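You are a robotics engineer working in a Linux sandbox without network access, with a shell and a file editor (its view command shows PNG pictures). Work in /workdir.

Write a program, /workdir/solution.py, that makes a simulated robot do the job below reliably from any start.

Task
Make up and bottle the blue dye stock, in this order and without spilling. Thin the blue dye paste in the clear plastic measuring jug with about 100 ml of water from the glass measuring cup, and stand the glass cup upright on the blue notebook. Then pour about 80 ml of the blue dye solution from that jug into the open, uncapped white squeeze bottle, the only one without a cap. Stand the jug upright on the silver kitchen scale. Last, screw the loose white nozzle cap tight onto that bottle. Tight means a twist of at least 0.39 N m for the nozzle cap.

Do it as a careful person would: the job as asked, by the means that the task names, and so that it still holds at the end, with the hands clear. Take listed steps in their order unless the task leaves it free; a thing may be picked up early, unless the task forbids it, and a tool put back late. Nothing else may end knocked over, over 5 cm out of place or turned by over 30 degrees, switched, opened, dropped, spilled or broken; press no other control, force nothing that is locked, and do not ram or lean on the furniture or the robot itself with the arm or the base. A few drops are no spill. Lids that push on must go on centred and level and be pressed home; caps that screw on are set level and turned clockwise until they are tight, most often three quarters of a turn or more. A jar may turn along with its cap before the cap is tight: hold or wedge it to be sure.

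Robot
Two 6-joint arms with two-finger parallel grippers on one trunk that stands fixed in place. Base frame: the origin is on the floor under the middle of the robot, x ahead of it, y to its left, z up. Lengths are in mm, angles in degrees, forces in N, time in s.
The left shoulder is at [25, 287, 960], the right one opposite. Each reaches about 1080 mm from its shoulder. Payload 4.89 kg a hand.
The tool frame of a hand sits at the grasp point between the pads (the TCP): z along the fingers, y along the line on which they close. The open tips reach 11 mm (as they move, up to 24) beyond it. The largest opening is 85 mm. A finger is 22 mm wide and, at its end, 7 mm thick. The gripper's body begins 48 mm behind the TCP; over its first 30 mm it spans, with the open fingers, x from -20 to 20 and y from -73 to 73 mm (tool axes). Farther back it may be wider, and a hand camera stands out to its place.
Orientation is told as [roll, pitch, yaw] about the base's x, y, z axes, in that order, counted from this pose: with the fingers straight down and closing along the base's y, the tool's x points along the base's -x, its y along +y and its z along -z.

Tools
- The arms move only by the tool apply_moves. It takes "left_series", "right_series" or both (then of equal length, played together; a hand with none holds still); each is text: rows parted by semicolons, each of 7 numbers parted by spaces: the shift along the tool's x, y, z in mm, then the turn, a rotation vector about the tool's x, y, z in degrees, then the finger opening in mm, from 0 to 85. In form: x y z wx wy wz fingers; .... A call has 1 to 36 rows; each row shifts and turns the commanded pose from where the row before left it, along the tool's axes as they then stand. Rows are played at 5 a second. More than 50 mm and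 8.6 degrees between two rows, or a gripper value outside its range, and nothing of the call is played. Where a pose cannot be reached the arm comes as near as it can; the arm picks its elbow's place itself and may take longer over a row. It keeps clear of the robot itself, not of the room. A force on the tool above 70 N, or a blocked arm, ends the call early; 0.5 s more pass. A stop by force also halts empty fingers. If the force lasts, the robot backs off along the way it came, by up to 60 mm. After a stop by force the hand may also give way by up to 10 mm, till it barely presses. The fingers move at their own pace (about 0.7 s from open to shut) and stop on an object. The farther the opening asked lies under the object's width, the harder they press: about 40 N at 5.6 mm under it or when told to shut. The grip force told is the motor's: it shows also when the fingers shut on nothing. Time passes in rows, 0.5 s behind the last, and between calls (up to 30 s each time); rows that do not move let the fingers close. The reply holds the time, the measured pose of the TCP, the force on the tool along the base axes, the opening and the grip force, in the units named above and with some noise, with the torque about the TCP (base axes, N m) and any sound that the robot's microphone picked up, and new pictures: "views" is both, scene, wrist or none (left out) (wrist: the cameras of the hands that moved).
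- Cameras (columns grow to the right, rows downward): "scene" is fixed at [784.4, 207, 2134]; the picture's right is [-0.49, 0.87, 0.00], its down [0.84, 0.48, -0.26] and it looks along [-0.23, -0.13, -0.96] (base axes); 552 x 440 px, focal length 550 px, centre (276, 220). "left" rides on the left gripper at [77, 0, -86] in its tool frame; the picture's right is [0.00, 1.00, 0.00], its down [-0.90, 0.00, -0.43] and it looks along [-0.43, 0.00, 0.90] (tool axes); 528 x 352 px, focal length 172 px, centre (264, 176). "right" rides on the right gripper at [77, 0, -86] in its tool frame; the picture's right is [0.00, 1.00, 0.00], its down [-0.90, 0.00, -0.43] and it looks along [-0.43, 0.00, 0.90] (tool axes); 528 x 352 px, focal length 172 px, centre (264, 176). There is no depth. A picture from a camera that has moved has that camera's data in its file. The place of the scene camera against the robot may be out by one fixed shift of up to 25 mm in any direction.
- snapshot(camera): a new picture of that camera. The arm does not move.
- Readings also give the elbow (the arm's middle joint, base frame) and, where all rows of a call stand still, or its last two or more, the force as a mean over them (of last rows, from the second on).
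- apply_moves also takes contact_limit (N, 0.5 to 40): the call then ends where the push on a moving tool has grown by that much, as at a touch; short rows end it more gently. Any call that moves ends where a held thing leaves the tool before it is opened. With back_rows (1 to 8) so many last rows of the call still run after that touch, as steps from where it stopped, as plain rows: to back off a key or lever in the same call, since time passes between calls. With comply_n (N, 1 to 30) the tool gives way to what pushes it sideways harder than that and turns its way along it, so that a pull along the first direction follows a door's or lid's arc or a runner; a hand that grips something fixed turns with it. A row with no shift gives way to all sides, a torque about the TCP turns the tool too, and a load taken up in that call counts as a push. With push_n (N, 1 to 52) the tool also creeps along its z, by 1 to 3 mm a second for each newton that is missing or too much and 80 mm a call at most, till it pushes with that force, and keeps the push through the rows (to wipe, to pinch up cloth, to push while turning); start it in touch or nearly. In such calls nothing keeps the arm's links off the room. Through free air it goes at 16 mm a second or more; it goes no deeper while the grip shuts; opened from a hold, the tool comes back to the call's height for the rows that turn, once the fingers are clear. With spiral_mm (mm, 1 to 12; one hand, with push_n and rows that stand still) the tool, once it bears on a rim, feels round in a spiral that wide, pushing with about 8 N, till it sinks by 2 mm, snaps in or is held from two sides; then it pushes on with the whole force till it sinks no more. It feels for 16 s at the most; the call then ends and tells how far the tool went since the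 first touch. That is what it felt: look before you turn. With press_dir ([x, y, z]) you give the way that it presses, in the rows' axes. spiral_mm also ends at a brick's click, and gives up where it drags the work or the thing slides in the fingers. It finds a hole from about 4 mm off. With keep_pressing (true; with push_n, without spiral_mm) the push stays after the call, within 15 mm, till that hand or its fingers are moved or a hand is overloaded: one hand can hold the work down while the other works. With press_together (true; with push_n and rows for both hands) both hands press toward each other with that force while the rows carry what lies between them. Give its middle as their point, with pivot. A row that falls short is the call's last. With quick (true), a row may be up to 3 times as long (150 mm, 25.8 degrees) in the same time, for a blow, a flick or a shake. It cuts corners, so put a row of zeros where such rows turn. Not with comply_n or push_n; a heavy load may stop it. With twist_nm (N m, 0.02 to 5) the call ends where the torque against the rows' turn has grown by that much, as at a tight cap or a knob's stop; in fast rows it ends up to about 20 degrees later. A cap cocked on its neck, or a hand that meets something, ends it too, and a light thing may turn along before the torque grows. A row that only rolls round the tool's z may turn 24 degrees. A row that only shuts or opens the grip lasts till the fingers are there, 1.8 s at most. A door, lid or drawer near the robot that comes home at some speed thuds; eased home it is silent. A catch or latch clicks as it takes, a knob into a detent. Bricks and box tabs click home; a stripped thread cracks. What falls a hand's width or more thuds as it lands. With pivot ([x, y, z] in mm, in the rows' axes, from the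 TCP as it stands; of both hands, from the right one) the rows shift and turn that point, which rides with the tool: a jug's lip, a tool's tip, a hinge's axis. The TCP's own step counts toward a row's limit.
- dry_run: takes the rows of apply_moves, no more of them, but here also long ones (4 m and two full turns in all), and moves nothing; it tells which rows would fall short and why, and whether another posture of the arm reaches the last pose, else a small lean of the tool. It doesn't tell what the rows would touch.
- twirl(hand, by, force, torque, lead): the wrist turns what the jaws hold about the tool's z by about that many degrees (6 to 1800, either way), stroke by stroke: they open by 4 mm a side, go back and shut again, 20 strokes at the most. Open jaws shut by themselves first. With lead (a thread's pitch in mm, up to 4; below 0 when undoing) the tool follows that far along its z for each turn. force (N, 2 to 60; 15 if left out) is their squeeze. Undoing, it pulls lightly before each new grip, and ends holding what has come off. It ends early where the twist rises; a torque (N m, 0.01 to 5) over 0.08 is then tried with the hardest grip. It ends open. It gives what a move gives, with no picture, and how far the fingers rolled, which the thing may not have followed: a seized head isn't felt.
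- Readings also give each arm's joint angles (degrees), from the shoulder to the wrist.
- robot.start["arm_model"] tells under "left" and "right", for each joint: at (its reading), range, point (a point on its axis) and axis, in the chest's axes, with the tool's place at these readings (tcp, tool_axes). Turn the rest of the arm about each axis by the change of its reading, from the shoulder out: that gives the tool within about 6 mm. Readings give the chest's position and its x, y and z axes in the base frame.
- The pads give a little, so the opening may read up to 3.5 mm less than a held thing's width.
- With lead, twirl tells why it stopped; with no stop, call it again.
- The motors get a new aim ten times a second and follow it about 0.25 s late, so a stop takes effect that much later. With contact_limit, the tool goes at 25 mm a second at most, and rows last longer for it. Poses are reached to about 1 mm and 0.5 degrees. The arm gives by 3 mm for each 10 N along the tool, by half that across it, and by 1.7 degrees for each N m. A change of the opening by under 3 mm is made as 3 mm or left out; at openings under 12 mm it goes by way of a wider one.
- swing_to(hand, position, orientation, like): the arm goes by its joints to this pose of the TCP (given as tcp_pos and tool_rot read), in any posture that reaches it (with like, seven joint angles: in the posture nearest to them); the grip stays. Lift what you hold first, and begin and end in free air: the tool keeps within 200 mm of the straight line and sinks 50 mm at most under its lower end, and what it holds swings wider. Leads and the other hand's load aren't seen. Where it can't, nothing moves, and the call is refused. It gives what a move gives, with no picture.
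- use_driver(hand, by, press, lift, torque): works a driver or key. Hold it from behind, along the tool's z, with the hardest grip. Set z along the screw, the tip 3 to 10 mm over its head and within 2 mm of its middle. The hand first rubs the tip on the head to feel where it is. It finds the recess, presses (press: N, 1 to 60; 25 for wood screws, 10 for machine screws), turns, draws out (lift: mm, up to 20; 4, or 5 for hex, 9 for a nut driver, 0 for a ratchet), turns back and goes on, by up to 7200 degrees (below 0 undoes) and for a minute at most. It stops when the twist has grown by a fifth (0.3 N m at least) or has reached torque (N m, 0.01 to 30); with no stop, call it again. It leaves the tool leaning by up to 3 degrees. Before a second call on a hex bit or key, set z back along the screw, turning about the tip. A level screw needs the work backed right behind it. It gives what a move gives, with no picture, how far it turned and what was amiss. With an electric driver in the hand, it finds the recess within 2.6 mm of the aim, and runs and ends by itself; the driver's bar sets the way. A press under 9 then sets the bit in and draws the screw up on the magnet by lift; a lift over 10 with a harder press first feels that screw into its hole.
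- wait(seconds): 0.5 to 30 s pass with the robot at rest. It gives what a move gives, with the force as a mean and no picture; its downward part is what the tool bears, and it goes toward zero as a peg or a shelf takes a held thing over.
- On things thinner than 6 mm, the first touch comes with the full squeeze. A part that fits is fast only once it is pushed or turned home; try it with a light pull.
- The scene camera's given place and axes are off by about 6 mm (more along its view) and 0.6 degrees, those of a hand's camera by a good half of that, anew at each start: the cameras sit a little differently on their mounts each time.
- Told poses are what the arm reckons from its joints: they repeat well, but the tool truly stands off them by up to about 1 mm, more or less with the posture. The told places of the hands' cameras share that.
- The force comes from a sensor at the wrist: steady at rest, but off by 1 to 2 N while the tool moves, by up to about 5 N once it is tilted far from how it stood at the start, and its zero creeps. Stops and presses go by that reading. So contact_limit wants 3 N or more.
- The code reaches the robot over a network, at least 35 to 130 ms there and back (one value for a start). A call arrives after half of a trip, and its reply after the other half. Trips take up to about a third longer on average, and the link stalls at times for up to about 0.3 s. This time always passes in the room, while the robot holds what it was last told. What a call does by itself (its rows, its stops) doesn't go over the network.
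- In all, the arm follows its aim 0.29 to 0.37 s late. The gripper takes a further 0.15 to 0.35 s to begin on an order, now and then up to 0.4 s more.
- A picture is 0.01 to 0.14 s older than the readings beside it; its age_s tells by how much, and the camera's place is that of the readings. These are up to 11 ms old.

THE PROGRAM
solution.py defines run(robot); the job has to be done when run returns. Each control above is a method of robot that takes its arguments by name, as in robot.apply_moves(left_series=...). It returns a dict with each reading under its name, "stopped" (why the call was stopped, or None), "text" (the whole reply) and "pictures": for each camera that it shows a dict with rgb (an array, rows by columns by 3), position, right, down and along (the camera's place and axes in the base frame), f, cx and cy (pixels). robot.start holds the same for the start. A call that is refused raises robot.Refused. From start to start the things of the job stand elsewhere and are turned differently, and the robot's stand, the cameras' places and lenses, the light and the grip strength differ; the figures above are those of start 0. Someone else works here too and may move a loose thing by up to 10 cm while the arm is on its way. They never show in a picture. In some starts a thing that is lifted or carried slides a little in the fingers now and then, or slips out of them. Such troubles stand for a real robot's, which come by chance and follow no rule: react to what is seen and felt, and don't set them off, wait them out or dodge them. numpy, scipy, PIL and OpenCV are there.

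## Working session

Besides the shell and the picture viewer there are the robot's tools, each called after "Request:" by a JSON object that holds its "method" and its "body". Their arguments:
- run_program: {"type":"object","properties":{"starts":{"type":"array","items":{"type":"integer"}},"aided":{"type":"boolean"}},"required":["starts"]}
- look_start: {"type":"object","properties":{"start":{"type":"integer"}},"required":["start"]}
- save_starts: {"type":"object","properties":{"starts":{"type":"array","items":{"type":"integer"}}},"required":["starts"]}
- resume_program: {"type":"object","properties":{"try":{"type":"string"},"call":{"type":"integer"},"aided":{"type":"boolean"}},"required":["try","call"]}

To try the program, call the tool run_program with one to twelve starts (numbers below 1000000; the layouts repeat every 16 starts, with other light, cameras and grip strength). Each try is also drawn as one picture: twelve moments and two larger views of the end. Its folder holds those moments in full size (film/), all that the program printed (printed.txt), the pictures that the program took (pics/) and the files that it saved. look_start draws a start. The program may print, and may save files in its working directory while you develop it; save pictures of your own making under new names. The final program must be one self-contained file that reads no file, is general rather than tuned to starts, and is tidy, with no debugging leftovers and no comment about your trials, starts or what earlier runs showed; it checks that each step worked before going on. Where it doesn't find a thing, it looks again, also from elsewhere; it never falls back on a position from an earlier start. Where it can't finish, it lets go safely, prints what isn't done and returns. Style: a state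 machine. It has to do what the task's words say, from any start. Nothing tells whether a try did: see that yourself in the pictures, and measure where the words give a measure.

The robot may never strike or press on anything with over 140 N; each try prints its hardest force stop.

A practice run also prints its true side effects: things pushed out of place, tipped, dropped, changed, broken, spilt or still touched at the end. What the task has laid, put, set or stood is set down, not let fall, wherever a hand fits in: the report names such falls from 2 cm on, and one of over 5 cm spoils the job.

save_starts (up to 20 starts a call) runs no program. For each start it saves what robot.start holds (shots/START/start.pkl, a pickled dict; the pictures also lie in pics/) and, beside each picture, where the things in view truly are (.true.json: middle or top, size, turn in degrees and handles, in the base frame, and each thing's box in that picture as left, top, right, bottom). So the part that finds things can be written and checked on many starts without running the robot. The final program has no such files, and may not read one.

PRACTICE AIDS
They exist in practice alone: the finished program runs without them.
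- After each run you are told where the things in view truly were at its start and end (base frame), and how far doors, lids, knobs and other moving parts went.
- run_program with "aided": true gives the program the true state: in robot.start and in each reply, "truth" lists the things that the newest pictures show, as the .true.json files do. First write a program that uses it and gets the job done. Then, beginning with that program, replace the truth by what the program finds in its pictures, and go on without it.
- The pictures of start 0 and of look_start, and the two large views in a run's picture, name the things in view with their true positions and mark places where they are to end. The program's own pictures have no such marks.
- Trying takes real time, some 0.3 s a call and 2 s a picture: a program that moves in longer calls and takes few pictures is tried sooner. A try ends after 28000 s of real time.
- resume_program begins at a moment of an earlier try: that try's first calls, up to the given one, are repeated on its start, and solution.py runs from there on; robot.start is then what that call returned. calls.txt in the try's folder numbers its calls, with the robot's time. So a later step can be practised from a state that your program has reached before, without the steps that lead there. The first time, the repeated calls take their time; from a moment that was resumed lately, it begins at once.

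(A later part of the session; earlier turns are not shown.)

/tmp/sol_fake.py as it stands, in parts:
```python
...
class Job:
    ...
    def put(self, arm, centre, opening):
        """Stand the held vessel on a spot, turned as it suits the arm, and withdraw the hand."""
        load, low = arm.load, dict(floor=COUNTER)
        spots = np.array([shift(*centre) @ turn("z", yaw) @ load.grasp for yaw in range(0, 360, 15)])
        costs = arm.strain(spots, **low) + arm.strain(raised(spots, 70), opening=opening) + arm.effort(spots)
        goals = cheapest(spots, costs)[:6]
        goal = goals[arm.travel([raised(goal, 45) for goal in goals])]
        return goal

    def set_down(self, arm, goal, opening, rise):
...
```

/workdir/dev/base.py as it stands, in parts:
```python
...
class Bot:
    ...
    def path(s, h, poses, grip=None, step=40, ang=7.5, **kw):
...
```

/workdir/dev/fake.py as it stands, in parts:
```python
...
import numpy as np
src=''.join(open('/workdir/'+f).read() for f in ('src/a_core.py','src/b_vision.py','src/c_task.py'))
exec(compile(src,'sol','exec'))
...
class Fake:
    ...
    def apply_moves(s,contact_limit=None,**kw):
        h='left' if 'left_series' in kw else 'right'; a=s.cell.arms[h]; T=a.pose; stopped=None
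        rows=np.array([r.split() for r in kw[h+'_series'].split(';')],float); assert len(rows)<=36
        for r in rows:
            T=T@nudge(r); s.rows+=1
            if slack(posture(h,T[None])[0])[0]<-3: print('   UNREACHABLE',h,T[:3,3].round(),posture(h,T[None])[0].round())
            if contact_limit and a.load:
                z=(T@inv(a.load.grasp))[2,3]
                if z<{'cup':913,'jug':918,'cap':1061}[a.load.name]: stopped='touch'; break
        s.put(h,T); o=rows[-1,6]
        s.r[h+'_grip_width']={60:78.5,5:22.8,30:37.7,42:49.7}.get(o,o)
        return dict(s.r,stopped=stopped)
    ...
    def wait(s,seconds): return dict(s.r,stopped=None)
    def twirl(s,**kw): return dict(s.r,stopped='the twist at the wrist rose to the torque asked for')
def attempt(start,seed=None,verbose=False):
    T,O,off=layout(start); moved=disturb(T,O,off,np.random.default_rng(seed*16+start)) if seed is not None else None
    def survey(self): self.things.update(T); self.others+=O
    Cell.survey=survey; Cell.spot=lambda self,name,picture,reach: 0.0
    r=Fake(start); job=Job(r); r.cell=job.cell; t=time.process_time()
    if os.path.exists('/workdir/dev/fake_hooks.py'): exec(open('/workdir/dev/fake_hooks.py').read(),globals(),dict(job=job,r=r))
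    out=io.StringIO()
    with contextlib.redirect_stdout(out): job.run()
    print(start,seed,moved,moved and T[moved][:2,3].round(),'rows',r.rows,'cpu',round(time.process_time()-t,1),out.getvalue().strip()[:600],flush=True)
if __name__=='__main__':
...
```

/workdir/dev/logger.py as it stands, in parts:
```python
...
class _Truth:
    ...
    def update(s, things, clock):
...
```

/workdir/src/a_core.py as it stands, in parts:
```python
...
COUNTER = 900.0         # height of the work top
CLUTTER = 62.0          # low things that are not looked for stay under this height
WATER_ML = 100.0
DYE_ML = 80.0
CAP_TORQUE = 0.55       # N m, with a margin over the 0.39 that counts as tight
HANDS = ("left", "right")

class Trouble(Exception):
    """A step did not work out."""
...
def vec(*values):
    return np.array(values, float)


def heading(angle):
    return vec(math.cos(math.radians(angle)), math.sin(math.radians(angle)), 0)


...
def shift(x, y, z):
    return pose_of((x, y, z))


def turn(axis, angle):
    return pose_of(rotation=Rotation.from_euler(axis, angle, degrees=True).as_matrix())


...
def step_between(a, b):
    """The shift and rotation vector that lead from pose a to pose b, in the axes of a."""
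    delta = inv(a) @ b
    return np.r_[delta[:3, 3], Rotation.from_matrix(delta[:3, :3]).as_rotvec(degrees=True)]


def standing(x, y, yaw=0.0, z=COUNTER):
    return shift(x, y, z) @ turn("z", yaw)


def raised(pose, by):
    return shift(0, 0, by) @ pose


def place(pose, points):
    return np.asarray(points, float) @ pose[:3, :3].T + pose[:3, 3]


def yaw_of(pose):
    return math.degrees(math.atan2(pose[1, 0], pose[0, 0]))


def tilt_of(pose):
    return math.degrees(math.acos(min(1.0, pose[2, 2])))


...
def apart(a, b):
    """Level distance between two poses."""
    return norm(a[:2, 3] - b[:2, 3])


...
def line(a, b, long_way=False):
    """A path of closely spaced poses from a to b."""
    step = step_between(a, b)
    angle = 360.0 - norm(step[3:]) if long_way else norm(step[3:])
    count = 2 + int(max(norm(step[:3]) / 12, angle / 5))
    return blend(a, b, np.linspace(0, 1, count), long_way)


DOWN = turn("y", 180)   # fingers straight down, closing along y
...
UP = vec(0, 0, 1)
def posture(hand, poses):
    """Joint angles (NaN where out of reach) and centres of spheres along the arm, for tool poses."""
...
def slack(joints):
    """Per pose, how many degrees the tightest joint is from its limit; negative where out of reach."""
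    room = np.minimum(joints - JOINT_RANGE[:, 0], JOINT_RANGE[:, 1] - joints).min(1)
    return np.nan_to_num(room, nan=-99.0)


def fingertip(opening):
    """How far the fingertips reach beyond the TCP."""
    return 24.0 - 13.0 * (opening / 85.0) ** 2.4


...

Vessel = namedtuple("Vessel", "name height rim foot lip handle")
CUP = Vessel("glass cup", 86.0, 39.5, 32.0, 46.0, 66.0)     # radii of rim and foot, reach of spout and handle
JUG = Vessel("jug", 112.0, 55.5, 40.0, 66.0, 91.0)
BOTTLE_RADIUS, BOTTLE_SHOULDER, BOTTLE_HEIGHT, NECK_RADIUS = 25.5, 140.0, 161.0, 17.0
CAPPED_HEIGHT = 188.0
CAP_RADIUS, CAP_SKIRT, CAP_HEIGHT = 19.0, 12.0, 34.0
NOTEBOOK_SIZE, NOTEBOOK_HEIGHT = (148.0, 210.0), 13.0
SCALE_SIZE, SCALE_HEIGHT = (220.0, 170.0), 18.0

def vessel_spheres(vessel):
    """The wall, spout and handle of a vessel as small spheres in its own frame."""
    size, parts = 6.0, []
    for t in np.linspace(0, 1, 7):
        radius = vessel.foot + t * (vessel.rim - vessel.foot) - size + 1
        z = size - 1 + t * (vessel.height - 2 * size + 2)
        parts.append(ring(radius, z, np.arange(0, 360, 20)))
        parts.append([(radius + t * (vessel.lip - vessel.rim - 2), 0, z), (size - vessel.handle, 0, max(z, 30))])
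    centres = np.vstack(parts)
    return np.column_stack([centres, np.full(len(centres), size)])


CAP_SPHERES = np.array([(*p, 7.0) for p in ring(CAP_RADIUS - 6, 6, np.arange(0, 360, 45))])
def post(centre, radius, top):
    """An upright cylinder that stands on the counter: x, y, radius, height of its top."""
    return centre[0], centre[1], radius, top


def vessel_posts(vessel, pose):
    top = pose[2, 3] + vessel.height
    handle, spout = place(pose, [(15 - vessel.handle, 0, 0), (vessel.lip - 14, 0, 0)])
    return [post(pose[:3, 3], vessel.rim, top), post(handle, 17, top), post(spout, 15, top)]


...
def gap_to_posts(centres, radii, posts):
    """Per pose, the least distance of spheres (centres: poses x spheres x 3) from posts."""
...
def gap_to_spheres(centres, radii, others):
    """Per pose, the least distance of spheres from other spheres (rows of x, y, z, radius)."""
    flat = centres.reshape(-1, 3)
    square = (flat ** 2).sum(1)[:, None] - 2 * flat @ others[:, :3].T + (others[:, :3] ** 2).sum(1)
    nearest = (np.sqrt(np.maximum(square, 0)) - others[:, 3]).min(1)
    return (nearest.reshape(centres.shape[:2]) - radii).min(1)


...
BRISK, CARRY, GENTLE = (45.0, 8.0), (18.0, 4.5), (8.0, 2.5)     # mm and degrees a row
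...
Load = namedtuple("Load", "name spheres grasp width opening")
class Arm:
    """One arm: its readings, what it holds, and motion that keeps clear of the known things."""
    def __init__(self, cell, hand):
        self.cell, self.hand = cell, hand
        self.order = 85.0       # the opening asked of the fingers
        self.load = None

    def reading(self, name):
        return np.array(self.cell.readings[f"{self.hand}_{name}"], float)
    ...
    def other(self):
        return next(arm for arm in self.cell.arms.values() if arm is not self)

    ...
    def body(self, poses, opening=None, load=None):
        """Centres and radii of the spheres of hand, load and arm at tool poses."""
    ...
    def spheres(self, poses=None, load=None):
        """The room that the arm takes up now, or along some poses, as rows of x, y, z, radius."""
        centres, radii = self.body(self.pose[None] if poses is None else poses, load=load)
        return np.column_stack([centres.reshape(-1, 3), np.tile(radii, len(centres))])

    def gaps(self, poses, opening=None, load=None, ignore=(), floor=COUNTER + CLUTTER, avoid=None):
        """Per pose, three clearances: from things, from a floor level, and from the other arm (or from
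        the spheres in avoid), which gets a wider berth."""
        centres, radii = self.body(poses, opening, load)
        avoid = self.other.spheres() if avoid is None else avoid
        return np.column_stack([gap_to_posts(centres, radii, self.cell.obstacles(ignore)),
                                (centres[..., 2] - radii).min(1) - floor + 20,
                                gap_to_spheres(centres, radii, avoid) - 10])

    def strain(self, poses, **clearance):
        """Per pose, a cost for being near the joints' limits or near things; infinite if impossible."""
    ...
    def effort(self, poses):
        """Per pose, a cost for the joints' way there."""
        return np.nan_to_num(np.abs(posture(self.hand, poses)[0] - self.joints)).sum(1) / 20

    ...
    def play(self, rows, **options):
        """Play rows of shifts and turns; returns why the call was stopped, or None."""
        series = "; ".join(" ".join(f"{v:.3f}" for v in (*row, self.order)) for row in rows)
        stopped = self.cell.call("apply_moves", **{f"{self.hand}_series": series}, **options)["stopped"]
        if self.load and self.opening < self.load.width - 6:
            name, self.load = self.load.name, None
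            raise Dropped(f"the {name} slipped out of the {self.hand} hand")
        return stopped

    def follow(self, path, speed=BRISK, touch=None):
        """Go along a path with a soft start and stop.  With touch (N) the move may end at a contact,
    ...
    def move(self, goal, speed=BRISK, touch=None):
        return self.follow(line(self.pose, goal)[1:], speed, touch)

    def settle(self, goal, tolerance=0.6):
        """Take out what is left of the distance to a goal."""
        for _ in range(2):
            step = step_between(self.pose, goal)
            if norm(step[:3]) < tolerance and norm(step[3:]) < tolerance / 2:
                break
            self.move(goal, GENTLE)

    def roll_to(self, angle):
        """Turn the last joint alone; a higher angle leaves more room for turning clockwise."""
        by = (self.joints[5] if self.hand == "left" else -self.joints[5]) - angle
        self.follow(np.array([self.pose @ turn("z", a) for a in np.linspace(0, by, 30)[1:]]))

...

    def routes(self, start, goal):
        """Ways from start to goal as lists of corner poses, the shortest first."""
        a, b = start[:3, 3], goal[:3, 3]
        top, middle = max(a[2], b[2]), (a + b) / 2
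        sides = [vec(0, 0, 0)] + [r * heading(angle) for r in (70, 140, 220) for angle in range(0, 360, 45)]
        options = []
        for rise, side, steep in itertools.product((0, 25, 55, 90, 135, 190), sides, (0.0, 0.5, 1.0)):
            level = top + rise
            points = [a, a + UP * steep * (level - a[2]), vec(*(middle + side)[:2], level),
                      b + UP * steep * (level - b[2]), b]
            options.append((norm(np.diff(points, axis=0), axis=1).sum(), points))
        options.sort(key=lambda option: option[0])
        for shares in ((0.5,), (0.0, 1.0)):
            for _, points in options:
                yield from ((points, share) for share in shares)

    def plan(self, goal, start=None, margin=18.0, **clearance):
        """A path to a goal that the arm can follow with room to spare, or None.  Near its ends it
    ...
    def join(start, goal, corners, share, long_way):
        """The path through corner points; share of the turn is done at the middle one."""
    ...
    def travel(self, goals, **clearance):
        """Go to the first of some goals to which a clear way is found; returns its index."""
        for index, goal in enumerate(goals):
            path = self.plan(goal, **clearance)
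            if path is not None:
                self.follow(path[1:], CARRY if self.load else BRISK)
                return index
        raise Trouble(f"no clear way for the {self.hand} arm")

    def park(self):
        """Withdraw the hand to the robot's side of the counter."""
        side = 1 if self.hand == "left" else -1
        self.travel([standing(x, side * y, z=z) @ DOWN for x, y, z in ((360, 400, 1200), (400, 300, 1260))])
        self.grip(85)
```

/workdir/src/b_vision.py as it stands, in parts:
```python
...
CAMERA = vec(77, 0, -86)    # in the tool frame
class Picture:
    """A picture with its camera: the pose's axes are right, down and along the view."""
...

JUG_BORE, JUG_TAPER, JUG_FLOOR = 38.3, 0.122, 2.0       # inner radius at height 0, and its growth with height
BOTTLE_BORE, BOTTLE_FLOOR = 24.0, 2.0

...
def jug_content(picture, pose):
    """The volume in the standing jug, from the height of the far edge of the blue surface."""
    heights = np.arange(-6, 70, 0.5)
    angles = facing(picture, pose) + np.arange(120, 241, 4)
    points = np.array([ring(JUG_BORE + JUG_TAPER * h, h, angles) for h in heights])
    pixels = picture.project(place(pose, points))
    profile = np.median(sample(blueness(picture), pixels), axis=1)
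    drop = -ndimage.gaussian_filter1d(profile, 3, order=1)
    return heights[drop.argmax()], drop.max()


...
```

```bash
cd /workdir && python3 - <<'E'
import re
p='src/a_core.py'; s=open(p).read()
s=s.replace('''Vessel = namedtuple("Vessel", "name height rim foot lip handle")
CUP = Vessel("glass cup", 86.0, 39.5, 32.0, 46.0, 66.0)     # radii of rim and foot, reach of spout and handle
JUG = Vessel("jug", 112.0, 55.5, 40.0, 66.0, 91.0)
''','''# outside: height, radii of rim and foot, reach of spout and handle;
# inside: height of the floor, radius at height 0, its growth with height, reach of the edge that pours
Vessel = namedtuple("Vessel", "height rim foot lip handle floor bore taper weir")
CUP = Vessel(86.0, 39.5, 32.0, 46.0, 66.0, 5.0, 29.0, 0.085, 39.0)
JUG = Vessel(112.0, 55.5, 40.0, 66.0, 91.0, 2.0, 38.3, 0.122, 62.0)
''')
s=s.replace('NOTEBOOK_SIZE, NOTEBOOK_HEIGHT = (148.0, 210.0), 13.0','NOTEBOOK_SIZE, NOTEBOOK_HEIGHT = (155.0, 210.0), 13.0')
s=s.replace('''def vessel_spheres(vessel):''','''def filled(vessel, level):
    """The volume in an upright vessel up to a level."""
    low, high = (vessel.bore + vessel.taper * z for z in (vessel.floor, level))
    return math.pi * (high ** 3 - low ** 3) / (3000 * vessel.taper)


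def holds(vessel, tilt):
    """The most that stays in a vessel that is tilted toward its spout."""
    z, lean = np.arange(vessel.floor + 0.5, vessel.height), math.radians(tilt)
    radius = vessel.bore + vessel.taper * z
    shore = np.clip((vessel.weir - ((vessel.height - z) * math.cos(lean) + 2.5) / math.sin(lean)) / radius, -1, 1)
    return (radius ** 2 * (np.arccos(shore) - shore * np.sqrt(1 - shore ** 2))).sum() / 1000


def vessel_spheres(vessel):''')
s=s.replace('''        self.load = None

    def reading''','''        self.spread = None      # the opening with which the fingers came in around a thing, while they are there
        self.load = None

    def reading''')
s=s.replace('''        if self.load and self.opening < self.load.width - 6:
            name, self.load = self.load.name, None
''','''        if self.load and ("left the tool" in (stopped or "") or self.opening < self.load.width - 6):
            name, pose, self.load = self.load.name, self.held_pose, None
            self.cell.things[name] = standing(*pose[:2, 3], yaw_of(pose))
''')
s=s.replace('''    def routes(self, start, goal):''','''    def let_go(self, back=70.0):
        """Open the fingers and draw them out the way they came in."""
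        if self.load:
            self.cell.things[self.load.name], self.load = self.held_pose, None
        self.grip(self.spread)
        self.spread = None
        self.move(self.pose @ shift(0, 0, -back), CARRY)

    def routes(self, start, goal):''')
s=s.replace('''"""Go to the first of some goals to which a clear way is found; returns its index."""
        for index, goal in enumerate(goals):''','''"""Go to the first of some goals to which a clear way is found, and return it."""
        for goal in goals:''')
s=s.replace("                return index\n","                return goal\n")
s=s.replace('''        self.travel([standing(x, side * y, z=z) @ DOWN for x, y, z in ((360, 400, 1200), (400, 300, 1260))])
        self.grip(85)''','''        rests = [standing(x, side * y, z=z) @ DOWN for x, y, z in ((360, 400, 1200), (400, 300, 1260))]
        if min(apart(self.pose, rest) for rest in rests) > 10:
            self.travel(rests)
        if self.order < 85:
            self.grip(85)''')
open(p,'w').write(s)
E
cat > src/c_task.py <<'E'


# ---------------------------------------------------------------- the work cell

POSTS = {
    "cup": lambda pose: vessel_posts(CUP, pose),
    "jug": lambda pose: vessel_posts(JUG, pose),
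    "bottle": bottle_posts,
    "cap": lambda pose: [post(pose[:3, 3], CAP_RADIUS, pose[2, 3] + CAP_HEIGHT)],
    "notebook": lambda pose: [],
    "scale": lambda pose: [],
}
TOPS = {"cup": CUP.height, "jug": JUG.height, "bottle": BOTTLE_HEIGHT, "cap": CAP_HEIGHT,
        "notebook": NOTEBOOK_HEIGHT, "scale": SCALE_HEIGHT}
NOTHING = np.array([[0.0, 0.0, -1e4, 0.0]])     # a sphere that is in nobody's way
# Overviews for the left hand (the right one mirrors them): x, y, height, yaw and lean of the tool.
OVERVIEWS = ([(640, 380, 1270, 0, 12), (720, 60, 1270, 0, 0), (740, 380, 1230, -90, 0)],
             [(560, 520, 1230, 0, 0), (780, 220, 1210, -45, 0), (620, 140, 1230, 0, 20)])


def viewpoints(target, sights, distances, leans=(0, 20), rolls=range(0, 360, 30)):
    """Tool poses from which the hand's camera has a target in the free part of its picture, along
    sights (heading and dip).  The later a distance or lean stands in its list, the higher its cost."""
    poses, costs = [], []
    for sight, (i, distance), (j, lean) in itertools.product(sights, enumerate(distances), enumerate(leans)):
        aim = shift(*target) @ turn("z", sight[0]) @ turn("y", 90 + sight[1]) @ shift(0, 0, -distance)
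        mount = turn("y", lean) @ shift(*-CAMERA)
        poses += [aim @ turn("z", roll) @ mount for roll in rolls]
        costs += [25.0 * i + 8.0 * j] * len(rolls)
    return np.array(poses), np.array(costs)


def cheapest(choices, costs, what):
    """The possible choices, the cheapest first."""
    ranked = [choices[i] for i in np.argsort(costs) if np.isfinite(costs[i])]
    if not ranked:
        raise Trouble(f"no way to {what}")
    return ranked


class Cell:
    """The robot, and what it knows of the things around it."""

    def __init__(self, robot):
        self.robot, self.readings = robot, dict(robot.start)
        self.arms = {hand: Arm(self, hand) for hand in HANDS}
        self.mounts = {hand: inv(self.arms[hand].pose) @ Picture(robot.start["pictures"][hand]).pose for hand in HANDS}
        self.things = {}    # the poses of the things of the job that are not in a hand
        self.others = []    # posts for all other things

    def call(self, method, **arguments):
        try:
            reply = getattr(self.robot, method)(**arguments)
        except self.robot.Refused as refusal:
            raise Trouble(f"{method} was refused: {refusal}") from None
        self.readings.update(reply)
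        return reply

    def obstacles(self, ignore=()):
        return self.others + [p for name, pose in self.things.items() if name not in ignore for p in POSTS[name](pose)]

    def holder(self, name):
        return next((arm for arm in self.arms.values() if arm.load and arm.load.name == name), None)

    def picture(self, arm):
        shot = self.call("snapshot", camera=arm.hand)["pictures"][arm.hand]
        return Picture(shot, arm.pose @ self.mounts[arm.hand])

    def overview(self, arm, views):
        """Pictures of the counter from high above it."""
        side, pictures = 1 if arm.hand == "left" else -1, []
        for x, y, z, yaw, lean in views:
            arm.travel([standing(x, side * y, side * yaw, z) @ turn("y", lean) @ DOWN], floor=COUNTER + CAPPED_HEIGHT + 50)
            pictures.append(self.picture(arm))
        arm.park()
        return pictures

    def spot(self, name, arm, reach=130.0):
        """Look for a thing near where it is believed to be; returns how far off that belief was,
        or None where the thing is not seen."""
        pose = FINDERS[name](self.picture(arm), self.things[name], reach)
        if pose is None:
            return None
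        moved, self.things[name] = apart(pose, self.things[name]), pose
        return moved

    def confirm(self, name, arm, tolerance):
        """Check that a thing is still where it was; returns how far it is off."""
        moved = self.spot(name, arm)
        if moved is None or moved > tolerance:
            raise Trouble(f"the {name} is not where it was seen")
        return moved

    def hover(self, arm, name, distances):
        """Bring the hand's camera straight above a thing."""
        poses, costs = viewpoints(place(self.things[name], (0, 0, TOPS[name])), [(0, 90)], distances)
        costs += arm.strain(poses, floor=COUNTER + CAPPED_HEIGHT - 60) + arm.effort(poses)
        arm.travel(cheapest(poses, costs, f"look at the {name}")[:8])

    def inspect(self, name, arm):
        """Find out exactly where a thing stands, from close above it."""
        close, far = (130, 165, 200, 240, 290), (280, 240, 200)
        for _ in range(4):
            self.hover(arm, name, close)
            moved = self.spot(name, arm)
            if moved is None:
                self.hover(arm, name, far)
                if self.spot(name, arm, 200) is None:
                    break
            elif moved < 20:
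                return self.things[name]
        raise Trouble(f"the {name} is not found")

    def regauge(self, arm):
        """See how the thing lies in the hand now."""
        self.picture(arm)


# ---------------------------------------------------------------- ways to hold things

def grasp_along(point, yaw, dip, roll=0.0):
    """The tool at a point, its fingers along a heading and dipped; with no roll, the camera is below."""
    return shift(*point) @ turn("z", yaw) @ turn("y", 90 + dip) @ turn("z", roll)


def cap_grasp(yaw, lean):
    """Fingers around the cap's skirt, their tips just clear of what the cap stands on."""
    height = fingertip(2 * CAP_RADIUS) * math.cos(math.radians(lean)) + 11 * math.sin(math.radians(abs(lean))) + 1.5
    return standing(0, 0, yaw, CAP_SKIRT / 2) @ turn("y", lean) @ shift(0, 0, height - CAP_SKIRT / 2) @ DOWN


CUP_SPHERES, JUG_SPHERES = vessel_spheres(CUP), vessel_spheres(JUG)
# For each thing its loads, each with a cost.  The cup is held by its wall from above, the jug by
# its handle from above or from the side.
LOADS = {
    "cup": [(abs(skew) * 0.8, Load("cup", CUP_SPHERES, standing(0, 0, side + skew, 68) @ DOWN, 78.5, 85))
            for skew in range(-48, 49, 12) for side in (0, 180)],
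    "jug": [(JUG_TOP_COST, Load("jug", JUG_SPHERES, standing(-79, 0, 180, 100) @ DOWN, 22.8, 50))]
    + [(abs(dip - 30), Load("jug", JUG_SPHERES, grasp_along((-88, 0, 76), side, dip, 180) @ shift(0, 0, -10), 5.0, 26))
       for dip in (15, 30, 45) for side in (90, -90)],
    "cap": [(3 * abs(lean), Load("cap", CAP_SPHERES, cap_grasp(yaw, lean), 2 * CAP_RADIUS, 58))
            for lean in (0, 8, -8, 15, -15, 22, -22) for yaw in range(0, 360, 15)],
}
APPROACH = 45.0     # the fingers come in on a thing from so far back


def spots_on(centre, load):
    """Tool poses that stand a load upright on a point, turned every way."""
    return np.array([shift(*centre) @ turn("z", yaw) @ load.grasp for yaw in range(0, 360, 15)])


# ---------------------------------------------------------------- pouring

class Pour:
    """One pouring step, and the account of how much has run over."""

    def __init__(self, source, vessel, target, volume, mouth, back, edge, tilts, content, sight):
        self.source, self.vessel, self.target, self.volume = source, vessel, target, volume
        self.mouth = mouth      # the height of the lip's path, in the target's frame
        self.back = back        # how far the lip stays before the middle of the target's mouth
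        self.edge = edge        # the radius of that mouth
        self.tilts = tilts      # from a tilt at which nothing runs yet to one that empties the vessel
        self.content = content  # reads the volume in the target from a picture
        self.sight = sight      # from where to watch: height looked at, dips and distances
        self.base = None        # what the target held before
        self.stock = None       # what the source held before, once that is known
        self.poured = 0.0

    def pose(self, target, angle, tilt):
        """The vessel as it pours along a heading, its lip as low as the near edge of the mouth allows."""
        vessel = self.vessel
        lean = min(math.radians(tilt) + math.atan2(vessel.lip - vessel.foot, vessel.height), math.pi / 2)
        lip = place(target, (0, 0, self.mouth + (self.edge - self.back) / math.tan(lean))) - self.back * heading(angle)
        return shift(*lip) @ turn("z", angle) @ turn("y", tilt) @ shift(-vessel.lip, 0, -vessel.height)

    def yield_at(self, tilt):
        """ml for each degree of tilt."""
        return max(1.5, (holds(self.vessel, tilt - 1) - holds(self.vessel, tilt + 3)) / 4)

    def next_tilt(self, tilt):
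        """A tilt that lets a part of the missing volume run out."""
        room = 0 if self.stock is None else holds(self.vessel, tilt) - (self.stock - self.poured) - 20
        drain = max(room, 0) + np.clip(0.7 * (self.volume - self.poured), 3, 22)
        return min(tilt + min(drain / self.yield_at(tilt), 8), self.tilts[-1])

    def account(self, seen, before, tilt):
        """Take a reading of the target where it fits with what the vessel can have given since the
        tilt before; go by the vessel's shape where it does not."""
        most = self.poured + max(0.0, holds(self.vessel, before) - holds(self.vessel, tilt))
        least = self.poured if self.stock is None else max(self.poured, self.stock - holds(self.vessel, tilt))
        if seen is not None and least - 30 < seen - self.base < most + 20:
            self.poured = max(self.poured, seen - self.base)
            if self.poured > 15:
                self.stock = self.poured + holds(self.vessel, tilt)
        else:
            self.poured = least


# ---------------------------------------------------------------- the job

Step = namedtuple("Step", "words thing state pour rest")


class Job:
    """The state machine.  Each state does one step, checks it, and returns the next state."""

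    def __init__(self, robot):
        self.cell = Cell(robot)
        self.things, self.arms = self.cell.things, list(self.cell.arms.values())
        self.water = Pour("cup", CUP, "jug", WATER_ML, JUG.height + 14, 25, JUG.rim + 4, (22, 42, 62, 82),
                          jug_content, (45, (40, 28, 52), (220, 270, 320)))
        self.dye = Pour("jug", JUG, "bottle", DYE_ML, BOTTLE_HEIGHT + 6, 7, NECK_RADIUS, (46, 57, 67, 77),
                        bottle_content, (95, (15, 25, 35), (230, 280, 330)))
        self.steps = [
            Step("thin the paste with water", "cup", self.pour, self.water, "notebook"),
            Step("stand the glass cup on the notebook", "cup", self.stand, None, "notebook"),
            Step("pour the dye into the bottle", "jug", self.pour, self.dye, "scale"),
            Step("stand the jug on the scale", "jug", self.stand, None, "scale"),
            Step("set the cap on the bottle", "cap", self.seat_cap, None, "bottle"),
            Step("screw the cap tight", None, self.tighten_cap, None, None)]
        self.origins = {}       # where each thing was picked up

    def run(self):
        state, failures = self.survey, Counter()
        while state:
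            try:
                state = state()
            except Trouble as trouble:
                print(f"{state.__name__}: {trouble}")
                failures[len(self.steps)] += 1
                state = self.recover if failures[len(self.steps)] < 6 else self.give_up

    # -- weighing the options

    def top_of(self, name):
        return place(self.things[name], (0, 0, TOPS[name]))

    def pour_costs(self, arm, load, pour):
        """Headings, and for each the cost of pouring that way."""
        angles, target = np.arange(-180, 180, 10), self.things[pour.target]
        poses = np.array([pour.pose(target, angle, tilt) @ load.grasp for angle in angles for tilt in pour.tilts])
        costs = arm.strain(poses, load=load, ignore=(load.name, pour.target), avoid=NOTHING)
        costs[gap_to_posts(*arm.body(poses, load=load), POSTS[pour.target](target)) < 0] = np.inf
        joints = np.nan_to_num(posture(arm.hand, poses)[0]).reshape(len(angles), len(pour.tilts), 6)
        smooth = np.abs(np.diff(joints, axis=1)).max((1, 2)) < 60
        return angles, np.where(smooth, costs.reshape(len(angles), -1).max(1), np.inf)

    def spot_costs(self, arm, load, centre, rest):
        """Tool poses that set a load down on a point, and the cost of each."""
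        spots = spots_on(centre, load)
        room = dict(load=load, opening=load.opening, ignore=(load.name, rest), floor=COUNTER - 15, avoid=NOTHING)
        ways = (spots, raised(spots, 45), spots @ shift(0, 0, -70))
        return spots, np.max([arm.strain(way, **room) for way in ways], axis=0)

    def load_cost(self, arm, load, step):
        """The cost of taking a thing in a certain way and doing with it what is left to do."""
        grasp = self.things[load.name] @ load.grasp
        way = np.array([grasp, grasp @ shift(0, 0, -APPROACH), raised(grasp, CLUTTER)])
        cost = arm.strain(way, opening=load.opening, ignore=(load.name,), floor=COUNTER - 25, avoid=NOTHING).max()
        if not np.isfinite(cost):
            return cost
        cost += arm.effort(way[:1])[0] / 2
        resting = self.spot_costs(arm, load, self.top_of(step.rest), step.rest)[1].min()
        if step.pour:   # a hand that can pour but does not reach the resting place leaves that to the other
            return cost + self.pour_costs(arm, load, step.pour)[1].min() + min(resting, 120)
        return cost + resting

    # -- handling

    def take(self, arm, load):
        """Move in on a thing, grip it and lift it clear of the low things around it."""
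        name = load.name
        if arm.order != load.opening:
            arm.grip(load.opening)
        for _ in range(3):
            arm.travel([self.things[name] @ load.grasp @ shift(0, 0, -APPROACH)], floor=COUNTER + 10, near=name)
            if self.cell.confirm(name, arm, 25) < 5:
                break
        goal = self.things[name] @ load.grasp
        if arm.gaps(line(arm.pose, goal), ignore=(name,), floor=COUNTER - 25).min() < 1:
            raise Trouble(f"no room for the fingers at the {name}")
        arm.settle(goal @ shift(0, 0, -APPROACH))
        arm.spread = load.opening
        if arm.move(goal, GENTLE, touch=4):
            raise Trouble(f"the fingers met something on the way to the {name}")
        arm.grip(0)
        if abs(arm.opening - load.width) > 4:
            raise Trouble(f"the fingers did not close on the {name}")
        arm.load = load._replace(width=arm.opening)
        self.origins[name] = self.things.pop(name)
        arm.move(raised(goal, CLUTTER + 5), GENTLE)
        self.cell.regauge(arm)

    def carry(self, arm, centre, rest):
        """Bring the load upright above a point, turned as it suits the arm."""
        spots, costs = self.spot_costs(arm, arm.load, centre, rest)
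        spots = cheapest(spots, costs + arm.effort(spots), f"set the {arm.load.name} down")
        arm.travel([raised(spot, CLUTTER + 5) for spot in spots[:10]])

    def set_down(self, arm, centre):
        """Lower the load on a point until it stands, and let go."""
        name, yaw = arm.load.name, yaw_of(arm.held_pose)
        for height in (30, 12):
            arm.move(raised(shift(*centre) @ turn("z", yaw) @ arm.load.grasp, height), GENTLE)
            self.cell.regauge(arm)
        goal = shift(*centre) @ turn("z", yaw) @ arm.load.grasp
        if not (arm.move(raised(goal, 8), (3, 1.5), touch=4) or arm.move(raised(goal, -10), (2, 1), touch=4)):
            raise Trouble(f"the {name} does not come to stand")
        arm.let_go()
        self.things[name] = standing(*self.things[name][:2, 3], yaw, centre[2])

    def put_back(self, arm):
        centre = self.origins[arm.load.name][:3, 3]
        self.carry(arm, centre, None)
        self.set_down(arm, centre)

    def tilt_back(self, arm, pour):
        """Turn a pouring vessel about its lip until nothing runs, and lift it off the mouth."""
        lip = shift(pour.vessel.lip, 0, pour.vessel.height)
        about, angle = arm.held_pose @ lip, tilt_of(arm.held_pose) - pour.tilts[0]
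        if angle > 0:
            arm.follow(np.array([raised(about @ turn("y", -angle * t), 22 * t) @ inv(lip) @ arm.load.grasp
                                 for t in np.linspace(0, 1, 8)[1:]]), (10, 3.5))
            arm.move(raised(arm.pose, 15), CARRY)

    def take_post(self, watcher, pour, angle, ready, swept):
        """Bring the free hand's camera to where it sees the target from the side of the pour, out of
        the way of the arm that pours."""
        height, dips, distances = pour.sight
        target, worker = place(self.things[pour.target], (0, 0, height)), watcher.other
        offs = list(itertools.product((90, -90, 70, -70, 110, -110, 50, -50, 130, -130, 25, -25), range(len(dips))))
        poses, costs = viewpoints(target, [(angle + 180 + off, dips[k]) for off, k in offs], distances,
                                  rolls=range(0, 360, 45))
        costs += np.repeat([abs(abs(off) - 90) / 2 + 10 * k for off, k in offs], len(poses) // len(offs))
        lines = target + np.linspace(0.3, 1, 12)[:, None] * (poses[:, :3, :3] @ CAMERA + poses[:, :3, 3] - target)[:, None]
        costs[gap_to_posts(lines, 25.0, self.cell.obstacles((pour.target, "cap"))) < 0] += 60
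        costs[gap_to_spheres(lines, 10.0, swept) < 0] += 100
        costs += watcher.strain(poses, avoid=np.vstack([swept, worker.spheres()])) + watcher.effort(poses)
        watcher.travel(pose for pose in cheapest(poses, costs, f"watch the {pour.target}")[:20]
                       if worker.plan(ready, avoid=watcher.spheres(pose[None])) is not None)

    def hold_bottle(self, arm):
        """Grip the bottle from the side, below its shoulder."""
        grips, costs = [], []
        for yaw, dip, height in itertools.product(range(-180, 180, 10), (35, 25, 45), (85, 70, 100)):
            grips.append(grasp_along(place(self.things["bottle"], (0, 0, height)), yaw, dip))
            costs.append(abs(dip - 35) / 2 + abs(height - 85) / 3)
        grips, back = np.array(grips), shift(0, 0, -80)
        above = np.array([self.top_of("bottle") + UP * z for z in range(40, 300, 40)])
        room = dict(ignore=("bottle", "cap"), floor=COUNTER + 20, avoid=np.c_[above, np.full(len(above), 30)])
        costs += np.maximum(arm.strain(grips, **room), arm.strain(grips @ back, **room)) + arm.effort(grips)
        grip = arm.travel([grip @ back for grip in cheapest(grips, costs, "hold the bottle")[:20]],
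                          floor=COUNTER + 20) @ inv(back)
        before = self.things["bottle"]
        self.cell.confirm("bottle", arm, 8)
        grip[:3, 3] += (self.things["bottle"] - before)[:3, 3] @ grip[:3, 1] * grip[:3, 1]
        self.things["bottle"] = standing(*grip[:2, 3])
        arm.settle(grip @ back)
        arm.spread = 85
        if arm.move(grip, GENTLE, touch=4):
            raise Trouble("the fingers met something on the way to the bottle")
        arm.grip(2 * BOTTLE_RADIUS - 9)
        if abs(arm.opening - 2 * BOTTLE_RADIUS) > 5:
            raise Trouble("the fingers did not close on the bottle")

    def free_hands(self):
        """Take the hands that hold nothing out of the way, the higher one first."""
        idle = sorted((arm for arm in self.arms if not arm.load), key=lambda arm: -arm.pose[2, 3])
        for arm in idle:
            if arm.spread:
                arm.let_go()
        for arm in idle:
            arm.park()

    # -- states

    def survey(self):
        self.cell.survey()
        return self.choose

    def choose(self):
        if not self.steps:
            return self.finish
        step = self.steps[0]
        return self.fetch if step.thing and not self.cell.holder(step.thing) else step.state

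    def fetch(self):
        """Pick up the thing that the next step needs, in the way that suits what is to come."""
        step = self.steps[0]
        near, far = self.arms if self.things[step.thing][1, 3] > 0 else self.arms[::-1]
        far.park()
        self.cell.inspect(step.thing, near)
        options = [(arm, load) for arm in (near, far) for _, load in LOADS[step.thing]]
        costs = [extra + cost + self.load_cost(arm, load, step)
                 for arm, extra in ((near, 0), (far, 30)) for cost, load in LOADS[step.thing]]
        arm, load = cheapest(options, costs, f"take the {step.thing}")[0]
        arm.other.park()
        self.take(arm, load)
        return self.choose

    def pour(self):
        """Tilt the vessel over its target step by step, while the other hand's camera reads the level."""
        cell, pour = self.cell, self.steps[0].pour
        arm = cell.holder(pour.source)
        watcher, tilt = arm.other, pour.tilts[0]
        target = cell.inspect(pour.target, watcher)

        def at(tilt):
            return pour.pose(target, angle, tilt) @ arm.load.grasp

        angles, costs = self.pour_costs(arm, arm.load, pour)
        costs += arm.effort(np.array([pour.pose(target, angle, tilt) @ arm.load.grasp for angle in angles])) / 2
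        for angle in cheapest(angles, costs, f"pour into the {pour.target}")[:8]:
            ready = raised(at(tilt - 4), 25)
            if arm.plan(ready, avoid=NOTHING) is not None:
                break
        self.take_post(watcher, pour, angle, ready, arm.spheres(np.array([ready] + [at(t) for t in pour.tilts])))
        cell.confirm(pour.target, watcher, 12)
        arm.travel([ready])
        cell.confirm(pour.target, watcher, 4)
        self.things[pour.target] = target
        if pour.base is None:
            pour.base = pour.content(cell.picture(watcher), target)
        if pour.base is None:
            raise Trouble(f"the level in the {pour.target} is not seen")
        cell.regauge(arm)
        arm.move(at(tilt), GENTLE)
        while pour.poured < pour.volume - 2 and tilt < pour.tilts[-1]:
            cell.regauge(arm)
            before, tilt = tilt, pour.next_tilt(tilt)
            arm.follow(np.array([at(t) for t in np.linspace(before, tilt, 4)[1:]]), (4, min(1, 3 / pour.yield_at(tilt))))
            cell.call("wait", seconds=1.5)
            pour.account(pour.content(cell.picture(watcher), target), before, tilt)
        self.tilt_back(arm, pour)
        if abs(pour.poured - pour.volume) > 0.15 * pour.volume:
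            print(f"{pour.poured:.0f} ml went into the {pour.target} instead of {pour.volume:.0f} ml")
        if pour is self.water:
            self.dye.stock = PASTE_ML + pour.poured
        self.steps.pop(0)
        watcher.park()
        return self.choose

    def stand(self):
        """Stand the held vessel in the middle of its resting place."""
        cell, step = self.cell, self.steps[0]
        arm = cell.holder(step.thing)
        if not np.isfinite(self.spot_costs(arm, arm.load, self.top_of(step.rest), step.rest)[1]).any():
            self.put_back(arm)
            return self.choose
        self.carry(arm, self.top_of(step.rest), step.rest)
        cell.confirm(step.rest, arm, 20)
        self.set_down(arm, self.top_of(step.rest))
        if apart(cell.inspect(step.thing, arm), self.things[step.rest]) > 45:
            raise Trouble(f"the {step.thing} does not stand in the middle of the {step.rest}")
        self.steps.pop(0)
        return self.choose

    def seat_cap(self):
        """With the bottle held by the other hand, lower the cap level on its neck."""
        cell = self.cell
        arm = self.turner = cell.holder("cap")
        cell.inspect("bottle", arm)
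        self.hold_bottle(arm.other)
        self.carry(arm, self.top_of("bottle") + 15 * UP, "bottle")
        cell.confirm("bottle", arm, 8)
        cell.regauge(arm)
        seat = shift(*self.top_of("bottle")) @ turn("z", yaw_of(arm.held_pose)) @ arm.load.grasp
        arm.move(raised(seat, 8), GENTLE)
        arm.settle(raised(seat, 8), 0.3)
        if not arm.move(raised(seat, -12), (1, 1), touch=4):
            raise Trouble("the cap does not meet the neck")
        self.things["cap"], arm.load = arm.held_pose, None
        arm.grip(arm.spread)
        self.steps.pop(0)
        return self.choose

    def tighten_cap(self):
        """Turn the cap clockwise, a few strokes at a time, until the twist has risen."""
        cell, arm = self.cell, self.turner
        around = shift(*self.top_of("bottle") + 14.5 * UP) @ DOWN
        turned = 0.0
        while turned < 1000:
            arm.settle(around @ turn("z", step_between(around, arm.pose)[5]))
            arm.roll_to(70)
            reply = cell.call("twirl", hand=arm.hand, by=140, force=15, torque=CAP_TORQUE, lead=3.2)
            arm.grip(arm.spread)
            turned += reply["fingers rolled"]
            if "rose" in (reply["stopped"] or "") and reply["fingers rolled"] < 30:
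                break
        else:
            raise Trouble("the cap does not get tight")
        self.steps.pop(0)
        return self.choose

    def finish(self):
        self.free_hands()
        print("done")

    def recover(self):
        """Get into a safe state from which the step can be tried again."""
        pour = self.steps[0].pour if self.steps else None
        if pour and self.cell.holder(pour.source):
            self.tilt_back(self.cell.holder(pour.source), pour)
        self.free_hands()
        return self.choose if self.things else self.survey

    def give_up(self):
        """Put down what is held, withdraw, and tell what is not done."""
        try:
            self.recover()
            for arm in self.arms:
                if arm.load:
                    self.put_back(arm)
            self.free_hands()
        except Trouble as trouble:
            print(f"withdrawing: {trouble}")
        print("not done:", "; ".join(step.words for step in self.steps) or "clearing the hands")


def run(robot):
    Job(robot).run()
E
python3 - <<'E'
p='/workdir/src/c_task.py'; s=open(p).read()
s=s.replace(', floor=COUNTER + 10, near=name)',', floor=COUNTER + 10)')
s=s.replace('CUP_SPHERES, JUG_SPHERES =','JUG_TOP_COST = 500\nCUP_SPHERES, JUG_SPHERES =')
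open(p,'w').write(s)
p='/workdir/src/a_core.py'; s=open(p).read()
s=s.replace("DYE_ML = 80.0\n","DYE_ML = 80.0\nPASTE_ML = 27.0\n")
open(p,'w').write(s)
p='/workdir/src/b_vision.py'; s=open(p).read()
a=s.index('JUG_BORE, JUG_TAPER'); b=s.index('BOTTLE_BORE, BOTTLE_FLOOR')
s=s[:a]+s[b:]
s=s.replace('JUG_BORE + JUG_TAPER * h','JUG.bore + JUG.taper * h').replace("return heights[drop.argmax()], drop.max()","return filled(JUG, heights[drop.argmax()])")
open(p,'w').write(s)

p='/workdir/dev/fake.py'; s=open(p).read()
s=s.replace("s.r[h+'_grip_width']={60:78.5,5:22.8,30:37.7,42:49.7}.get(o,o)","s.r[h+'_grip_width']=49.7 if o==42 else o if o else a.load.width if a.load else {85:78.5,50:22.8,26:5,58:37.7}[a.spread]")
s=s.replace("if z<{'cup':913,'jug':918,'cap':1061}[a.load.name]","if z<(900 if apart(T@inv(a.load.grasp),s.job.origins[a.load.name])<3 else {'cup':913,'jug':918,'cap':1057}[a.load.name])")
s=s.replace("def twirl(s,**kw): return dict(s.r,","def twirl(s,**kw): return dict(s.r,**{'fingers rolled':10},")
s=s.replace("    def survey(self): self.things.update(T); self.others+=O\n    Cell.survey=survey; Cell.spot=lambda self,name,picture,reach: 0.0",
"""    def survey(self):
        for a in self.arms.values(): self.overview(a,OVERVIEWS[0]+(OVERVIEWS[1] if start==0 else []))
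        self.things.update(T); self.others+=O
    Cell.survey=survey; Cell.spot=lambda self,name,arm,reach=0: 0.0; Cell.regauge=lambda self,arm: 0""")
s=s.replace("r.cell=job.cell; t=","r.cell=job.cell; r.job=job; job.water.stock=165; job.water.content=job.dye.content=lambda p,t: None; job.water.base=job.dye.base=0; t=")
s=s.replace("    out=io.StringIO()","""    take=job.take
    def take2(arm,load): print('[',arm.hand[0],load.name,[i for i,(c,l) in enumerate(LOADS[load.name]) if l is load][0],end=']'); take(arm,load)
    job.take=take2
    out=io.StringIO()""").replace("out.getvalue().strip()[:600]","out.getvalue().strip().replace('\\n',' | ')[:400]")
open(p,'w').write(s)
E
(timeout 550 python3 dev/fake.py 'range(0,8)' > /tmp/f1.txt 2>&1 &) ; timeout 550 python3 dev/fake.py 'range(8,16)' > /tmp/f2.txt 2>&1; sleep 20; cat /tmp/f1.txt /tmp/f2.txt
```

```text
0 None None None rows 20 cpu 0.1 survey: no clear way for the left arm | survey: no clear way for the left arm | survey: no clear way for the left arm | survey: no clear way for the left arm | survey: no clear way for the left arm | survey: no clear way for the left arm | not done: thin the paste with water; stand the glass cup on the notebook; pour the dye into the bottle; stand the jug on the scale; set the cap on the bottle; s
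1 None None None rows 20 cpu 0.1 survey: no clear way for the left arm | survey: no clear way for the left arm | survey: no clear way for the left arm | survey: no clear way for the left arm | survey: no clear way for the left arm | survey: no clear way for the left arm | not done: thin the paste with water; stand the glass cup on the notebook; pour the dye into the bottle; stand the jug on the scale; set the cap on the bottle; s
2 None None None rows 20 cpu 0.1 survey: no clear way for the left arm | survey: no clear way for the left arm | survey: no clear way for the left arm | survey: no clear way for the left arm | survey: no clear way for the left arm | survey: no clear way for the left arm | not done: thin the paste with water; stand the glass cup on the notebook; pour the dye into the bottle; stand the jug on the scale; set the cap on the bottle; s
3 None None None rows 19 cpu 0.1 survey: no clear way for the left arm | survey: no clear way for the left arm | survey: no clear way for the left arm | survey: no clear way for the left arm | survey: no clear way for the left arm | survey: no clear way for the left arm | not done: thin the paste with water; stand the glass cup on the notebook; pour the dye into the bottle; stand the jug on the scale; set the cap on the bottle; s
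4 None None None rows 20 cpu 0.1 survey: no clear way for the left arm | survey: no clear way for the left arm | survey: no clear way for the left arm | survey: no clear way for the left arm | survey: no clear way for the left arm | survey: no clear way for the left arm | not done: thin the paste with water; stand the glass cup on the notebook; pour the dye into the bottle; stand the jug on the scale; set the cap on the bottle; s
5 None None None rows 19 cpu 0.1 survey: no clear way for the left arm | survey: no clear way for the left arm | survey: no clear way for the left arm | survey: no clear way for the left arm | survey: no clear way for the left arm | survey: no clear way for the left arm | not done: thin the paste with water; stand the glass cup on the notebook; pour the dye into the bottle; stand the jug on the scale; set the cap on the bottle; s
6 None None None rows 19 cpu 0.1 survey: no clear way for the left arm | survey: no clear way for the left arm | survey: no clear way for the left arm | survey: no clear way for the left arm | survey: no clear way for the left arm | survey: no clear way for the left arm | not done: thin the paste with water; stand the glass cup on the notebook; pour the dye into the bottle; stand the jug on the scale; set the cap on the bottle; s
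7 None None None rows 17 cpu 0.1 survey: no clear way for the left arm | survey: no clear way for the left arm | survey: no clear way for the left arm | survey: no clear way for the left arm | survey: no clear way for the left arm | survey: no clear way for the left arm | not done: thin the paste with water; stand the glass cup on the notebook; pour the dye into the bottle; stand the jug on the scale; set the cap on the bottle; s
8 None None None rows 19 cpu 0.1 survey: no clear way for the left arm | survey: no clear way for the left arm | survey: no clear way for the left arm | survey: no clear way for the left arm | survey: no clear way for the left arm | survey: no clear way for the left arm | not done: thin the paste with water; stand the glass cup on the notebook; pour the dye into the bottle; stand the jug on the scale; set the cap on the bottle; s
9 None None None rows 19 cpu 0.1 survey: no clear way for the left arm | survey: no clear way for the left arm | survey: no clear way for the left arm | survey: no clear way for the left arm | survey: no clear way for the left arm | survey: no clear way for the left arm | not done: thin the paste with water; stand the glass cup on the notebook; pour the dye into the bottle; stand the jug on the scale; set the cap on the bottle; s
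10 None None None rows 18 cpu 0.1 survey: no clear way for the left arm | survey: no clear way for the left arm | survey: no clear way for the left arm | survey: no clear way for the left arm | survey: no clear way for the left arm | survey: no clear way for the left arm | not done: thin the paste with water; stand the glass cup on the notebook; pour the dye into the bottle; stand the jug on the scale; set the cap on the bottle; s
11 None None None rows 19 cpu 0.1 survey: no clear way for the left arm | survey: no clear way for the left arm | survey: no clear way for the left arm | survey: no clear way for the left arm | survey: no clear way for the left arm | survey: no clear way for the left arm | not done: thin the paste with water; stand the glass cup on the notebook; pour the dye into the bottle; stand the jug on the scale; set the cap on the bottle; s
12 None None None rows 18 cpu 0.1 survey: no clear way for the left arm | survey: no clear way for the left arm | survey: no clear way for the left arm | survey: no clear way for the left arm | survey: no clear way for the left arm | survey: no clear way for the left arm | not done: thin the paste with water; stand the glass cup on the notebook; pour the dye into the bottle; stand the jug on the scale; set the cap on the bottle; s
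13 None None None rows 19 cpu 0.1 survey: no clear way for the left arm | survey: no clear way for the left arm | survey: no clear way for the left arm | survey: no clear way for the left arm | survey: no clear way for the left arm | survey: no clear way for the left arm | not done: thin the paste with water; stand the glass cup on the notebook; pour the dye into the bottle; stand the jug on the scale; set the cap on the bottle; s
14 None None None rows 18 cpu 0.1 survey: no clear way for the left arm | survey: no clear way for the left arm | survey: no clear way for the left arm | survey: no clear way for the left arm | survey: no clear way for the left arm | survey: no clear way for the left arm | not done: thin the paste with water; stand the glass cup on the notebook; pour the dye into the bottle; stand the jug on the scale; set the cap on the bottle; s
15 None None None rows 18 cpu 0.1 survey: no clear way for the left arm | survey: no clear way for the left arm | survey: no clear way for the left arm | survey: no clear way for the left arm | survey: no clear way for the left arm | survey: no clear way for the left arm | not done: thin the paste with water; stand the glass cup on the notebook; pour the dye into the bottle; stand the jug on the scale; set the cap on the bottle; s
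```

```bash
cd /workdir && cat > /tmp/ov.py <<'E'
import sys; sys.path.insert(0,'/workdir/dev')
from d import *
for v in [(640,380,1270,0,12),(640,400,1260,0,0),(660,140,1230,0,0),(680,150,1240,0,-10),(700,380,1230,-90,0),(680,380,1230,-90,10),(660,300,1240,90,0),(680,420,1230,-150,0),(560,520,1230,0,0),(700,220,1210,-45,0),(600,140,1230,0,15),(760,300,1230,0,-20)]:
    x,y,z,yaw,lean=v; T=standing(x,y,yaw,z)@turn('y',lean)@DOWN; j=posture('left',T[None])[0]
    cam=place(T,CAMERA); 
    def hit(d): d=T[:3,:3]@d; return (cam+d*(900-cam[2])/d[2])[:2]
    print(v,slack(j).round(),cam.round(),'top',hit(vec(.34,0,.94)),'tips',hit(vec(-66,0,97)),'body',hit(vec(-77,0,60)))
E
python3 /tmp/ov.py
```

```text
(640, 380, 1270, 0, 12) [30.] [ 583.  380. 1370.] top [290.1 380. ] tips [774.7 380. ] body [978.1 380. ]
(640, 400, 1260, 0, 0) [49.] [ 563.  400. 1346.] top [401.7 400. ] tips [866.5 400. ] body [1135.4  400. ]
(660, 140, 1230, 0, 0) [38.] [ 583.  140. 1316.] top [432.5 140. ] tips [866.1 140. ] body [1116.9  140. ]
(680, 150, 1240, 0, -10) [46.] [ 589.  150. 1311.] top [517.6 150. ] tips [989.7 150. ] body [1365.2  150. ]
(700, 380, 1230, -90, 0) [43.] [ 700.  457. 1316.] top [700.  607.5] tips [700.  173.9] body [700.  -76.9]
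(680, 380, 1230, -90, 10) [48.] [ 680.  441. 1328.] top [680.  686.9] tips [680.  248.2] body [680.   54.5]
(660, 300, 1240, 90, 0) [47.] [ 660.  223. 1326.] top [660.   68.9] tips [660.  512.9] body [660.  769.7]
(680, 420, 1230, -150, 0) [9.] [ 747.  458. 1316.] top [877.  533.7] tips [501.6 317. ] body [284.3 191.6]
(560, 520, 1230, 0, 0) [61.] [ 483.  520. 1316.] top [332.5 520. ] tips [766.1 520. ] body [1016.9  520. ]
(700, 220, 1210, -45, 0) [40.] [ 646.  274. 1296.] top [544.3 375.7] tips [836.1  83.9] body [1004.9  -84.9]
(600, 140, 1230, 0, 15) [32.] [ 548.  140. 1333.] top [246. 140.] tips [698.9 140. ] body [875. 140.]
(760, 300, 1230, 0, -20) [54.] [ 658.  300. 1284.] top [659. 300.] tips [1191.9  300. ] body [1846.7  300. ]
```

```bash
cd /workdir && python3 - <<'E'
p='src/a_core.py'; s=open(p).read()
s=s.replace('''        return np.column_stack([gap_to_posts(centres, radii, self.cell.obstacles(ignore)),
                                (centres[..., 2] - radii).min(1) - floor + 20,
''','''        lowest = np.where(centres[..., 0] + radii > FREE_AHEAD, centres[..., 2] - radii, 2000.0).min(1)
        return np.column_stack([gap_to_posts(centres, radii, self.cell.obstacles(ignore)), lowest - floor + 20,
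''')
s=s.replace("WATER_ML = 100.0\n","FREE_AHEAD = 350.0      # nothing stands nearer to the robot than this\nWATER_ML = 100.0\n")
open(p,'w').write(s)
p='src/c_task.py'; s=open(p).read()
s=s.replace("[(640, 380, 1270, 0, 12), (720, 60, 1270, 0, 0), (740, 380, 1230, -90, 0)]","[(660, 420, 1260, 0, 6), (700, 400, 1240, -90, 8), (740, 120, 1230, 0, -4)]")
open(p,'w').write(s)
E
cat > dev/fk.sh <<'E'
#!/bin/sh
cd /workdir; export OMP_NUM_THREADS=1 OPENBLAS_NUM_THREADS=1
timeout 560 python3 dev/fake.py 'range(0,8)' $1 > /tmp/f1.txt 2>&1 &
timeout 560 python3 dev/fake.py 'range(8,16)' $1 > /tmp/f2.txt 2>&1; wait; cat /tmp/f1.txt /tmp/f2.txt | cut -c1-${2:-230}
E
chmod +x dev/fk.sh; dev/fk.sh
```

```text
0 None None None rows 1124 cpu 23.2 [ l cup 12][ r jug 4][ l cap 15]done
1 None None None rows 1063 cpu 50.5 [ l cup 8][ r jug 4][ l cap 14]done
2 None None None rows 1097 cpu 43.1 [ l cup 8][ r jug 4][ l cap 6]done
3 None None None rows 1122 cpu 34.2 [ l cup 12][ r jug 4][ l cap 85]done
4 None None None rows 1042 cpu 27.6 [ l cup 8][ r jug 4][ l cap 8]done
5 None None None rows 1054 cpu 25.2 [ l cup 8][ r jug 4][ l cap 8]done
6 None None None rows 1016 cpu 24.7 [ l cup 2][ r jug 4][ l cap 33]done
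7 None None None rows 1049 cpu 62.5 [ l cup 8][ r jug 4][ l cap 4]done
8 None None None rows 1106 cpu 23.7 [ l cup 6][ r jug 4][ l cap 65]done
9 None None None rows 1070 cpu 51.1 [ l cup 8][ r jug 4][ l cap 14]done
10 None None None rows 1045 cpu 40.5 [ l cup 8][ r jug 4][ l cap 16]done
11 None None None rows 1103 cpu 34.9 [ l cup 8][ r jug 4][ l cap 14]done
12 None None None rows 1064 cpu 66.8 [ l cup 4][ r jug 3][ l cap 67]   UNREACHABLE left [ 799.   54. 1118.] [[17. nan nan nan 90. 70.]] |    UNREACHABLE left [ 799.   54. 1132.] [[17. nan nan nan 90. 70.]] |    UNREACHABLE left [ 
13 None None None rows 1032 cpu 51.0 [ l cup 8][ r jug 4][ l cap 9]done
14 None None None rows 1072 cpu 28.3 [ l cup 8][ r jug 4][ l cap 62]done
15 None None None rows 1104 cpu 32.6 [ l cup 8][ r jug 4][ l cap 65]   UNREACHABLE left [ 759.   16. 1145.] [[20. 58.  1. 59. 90. 70.]] | done
```

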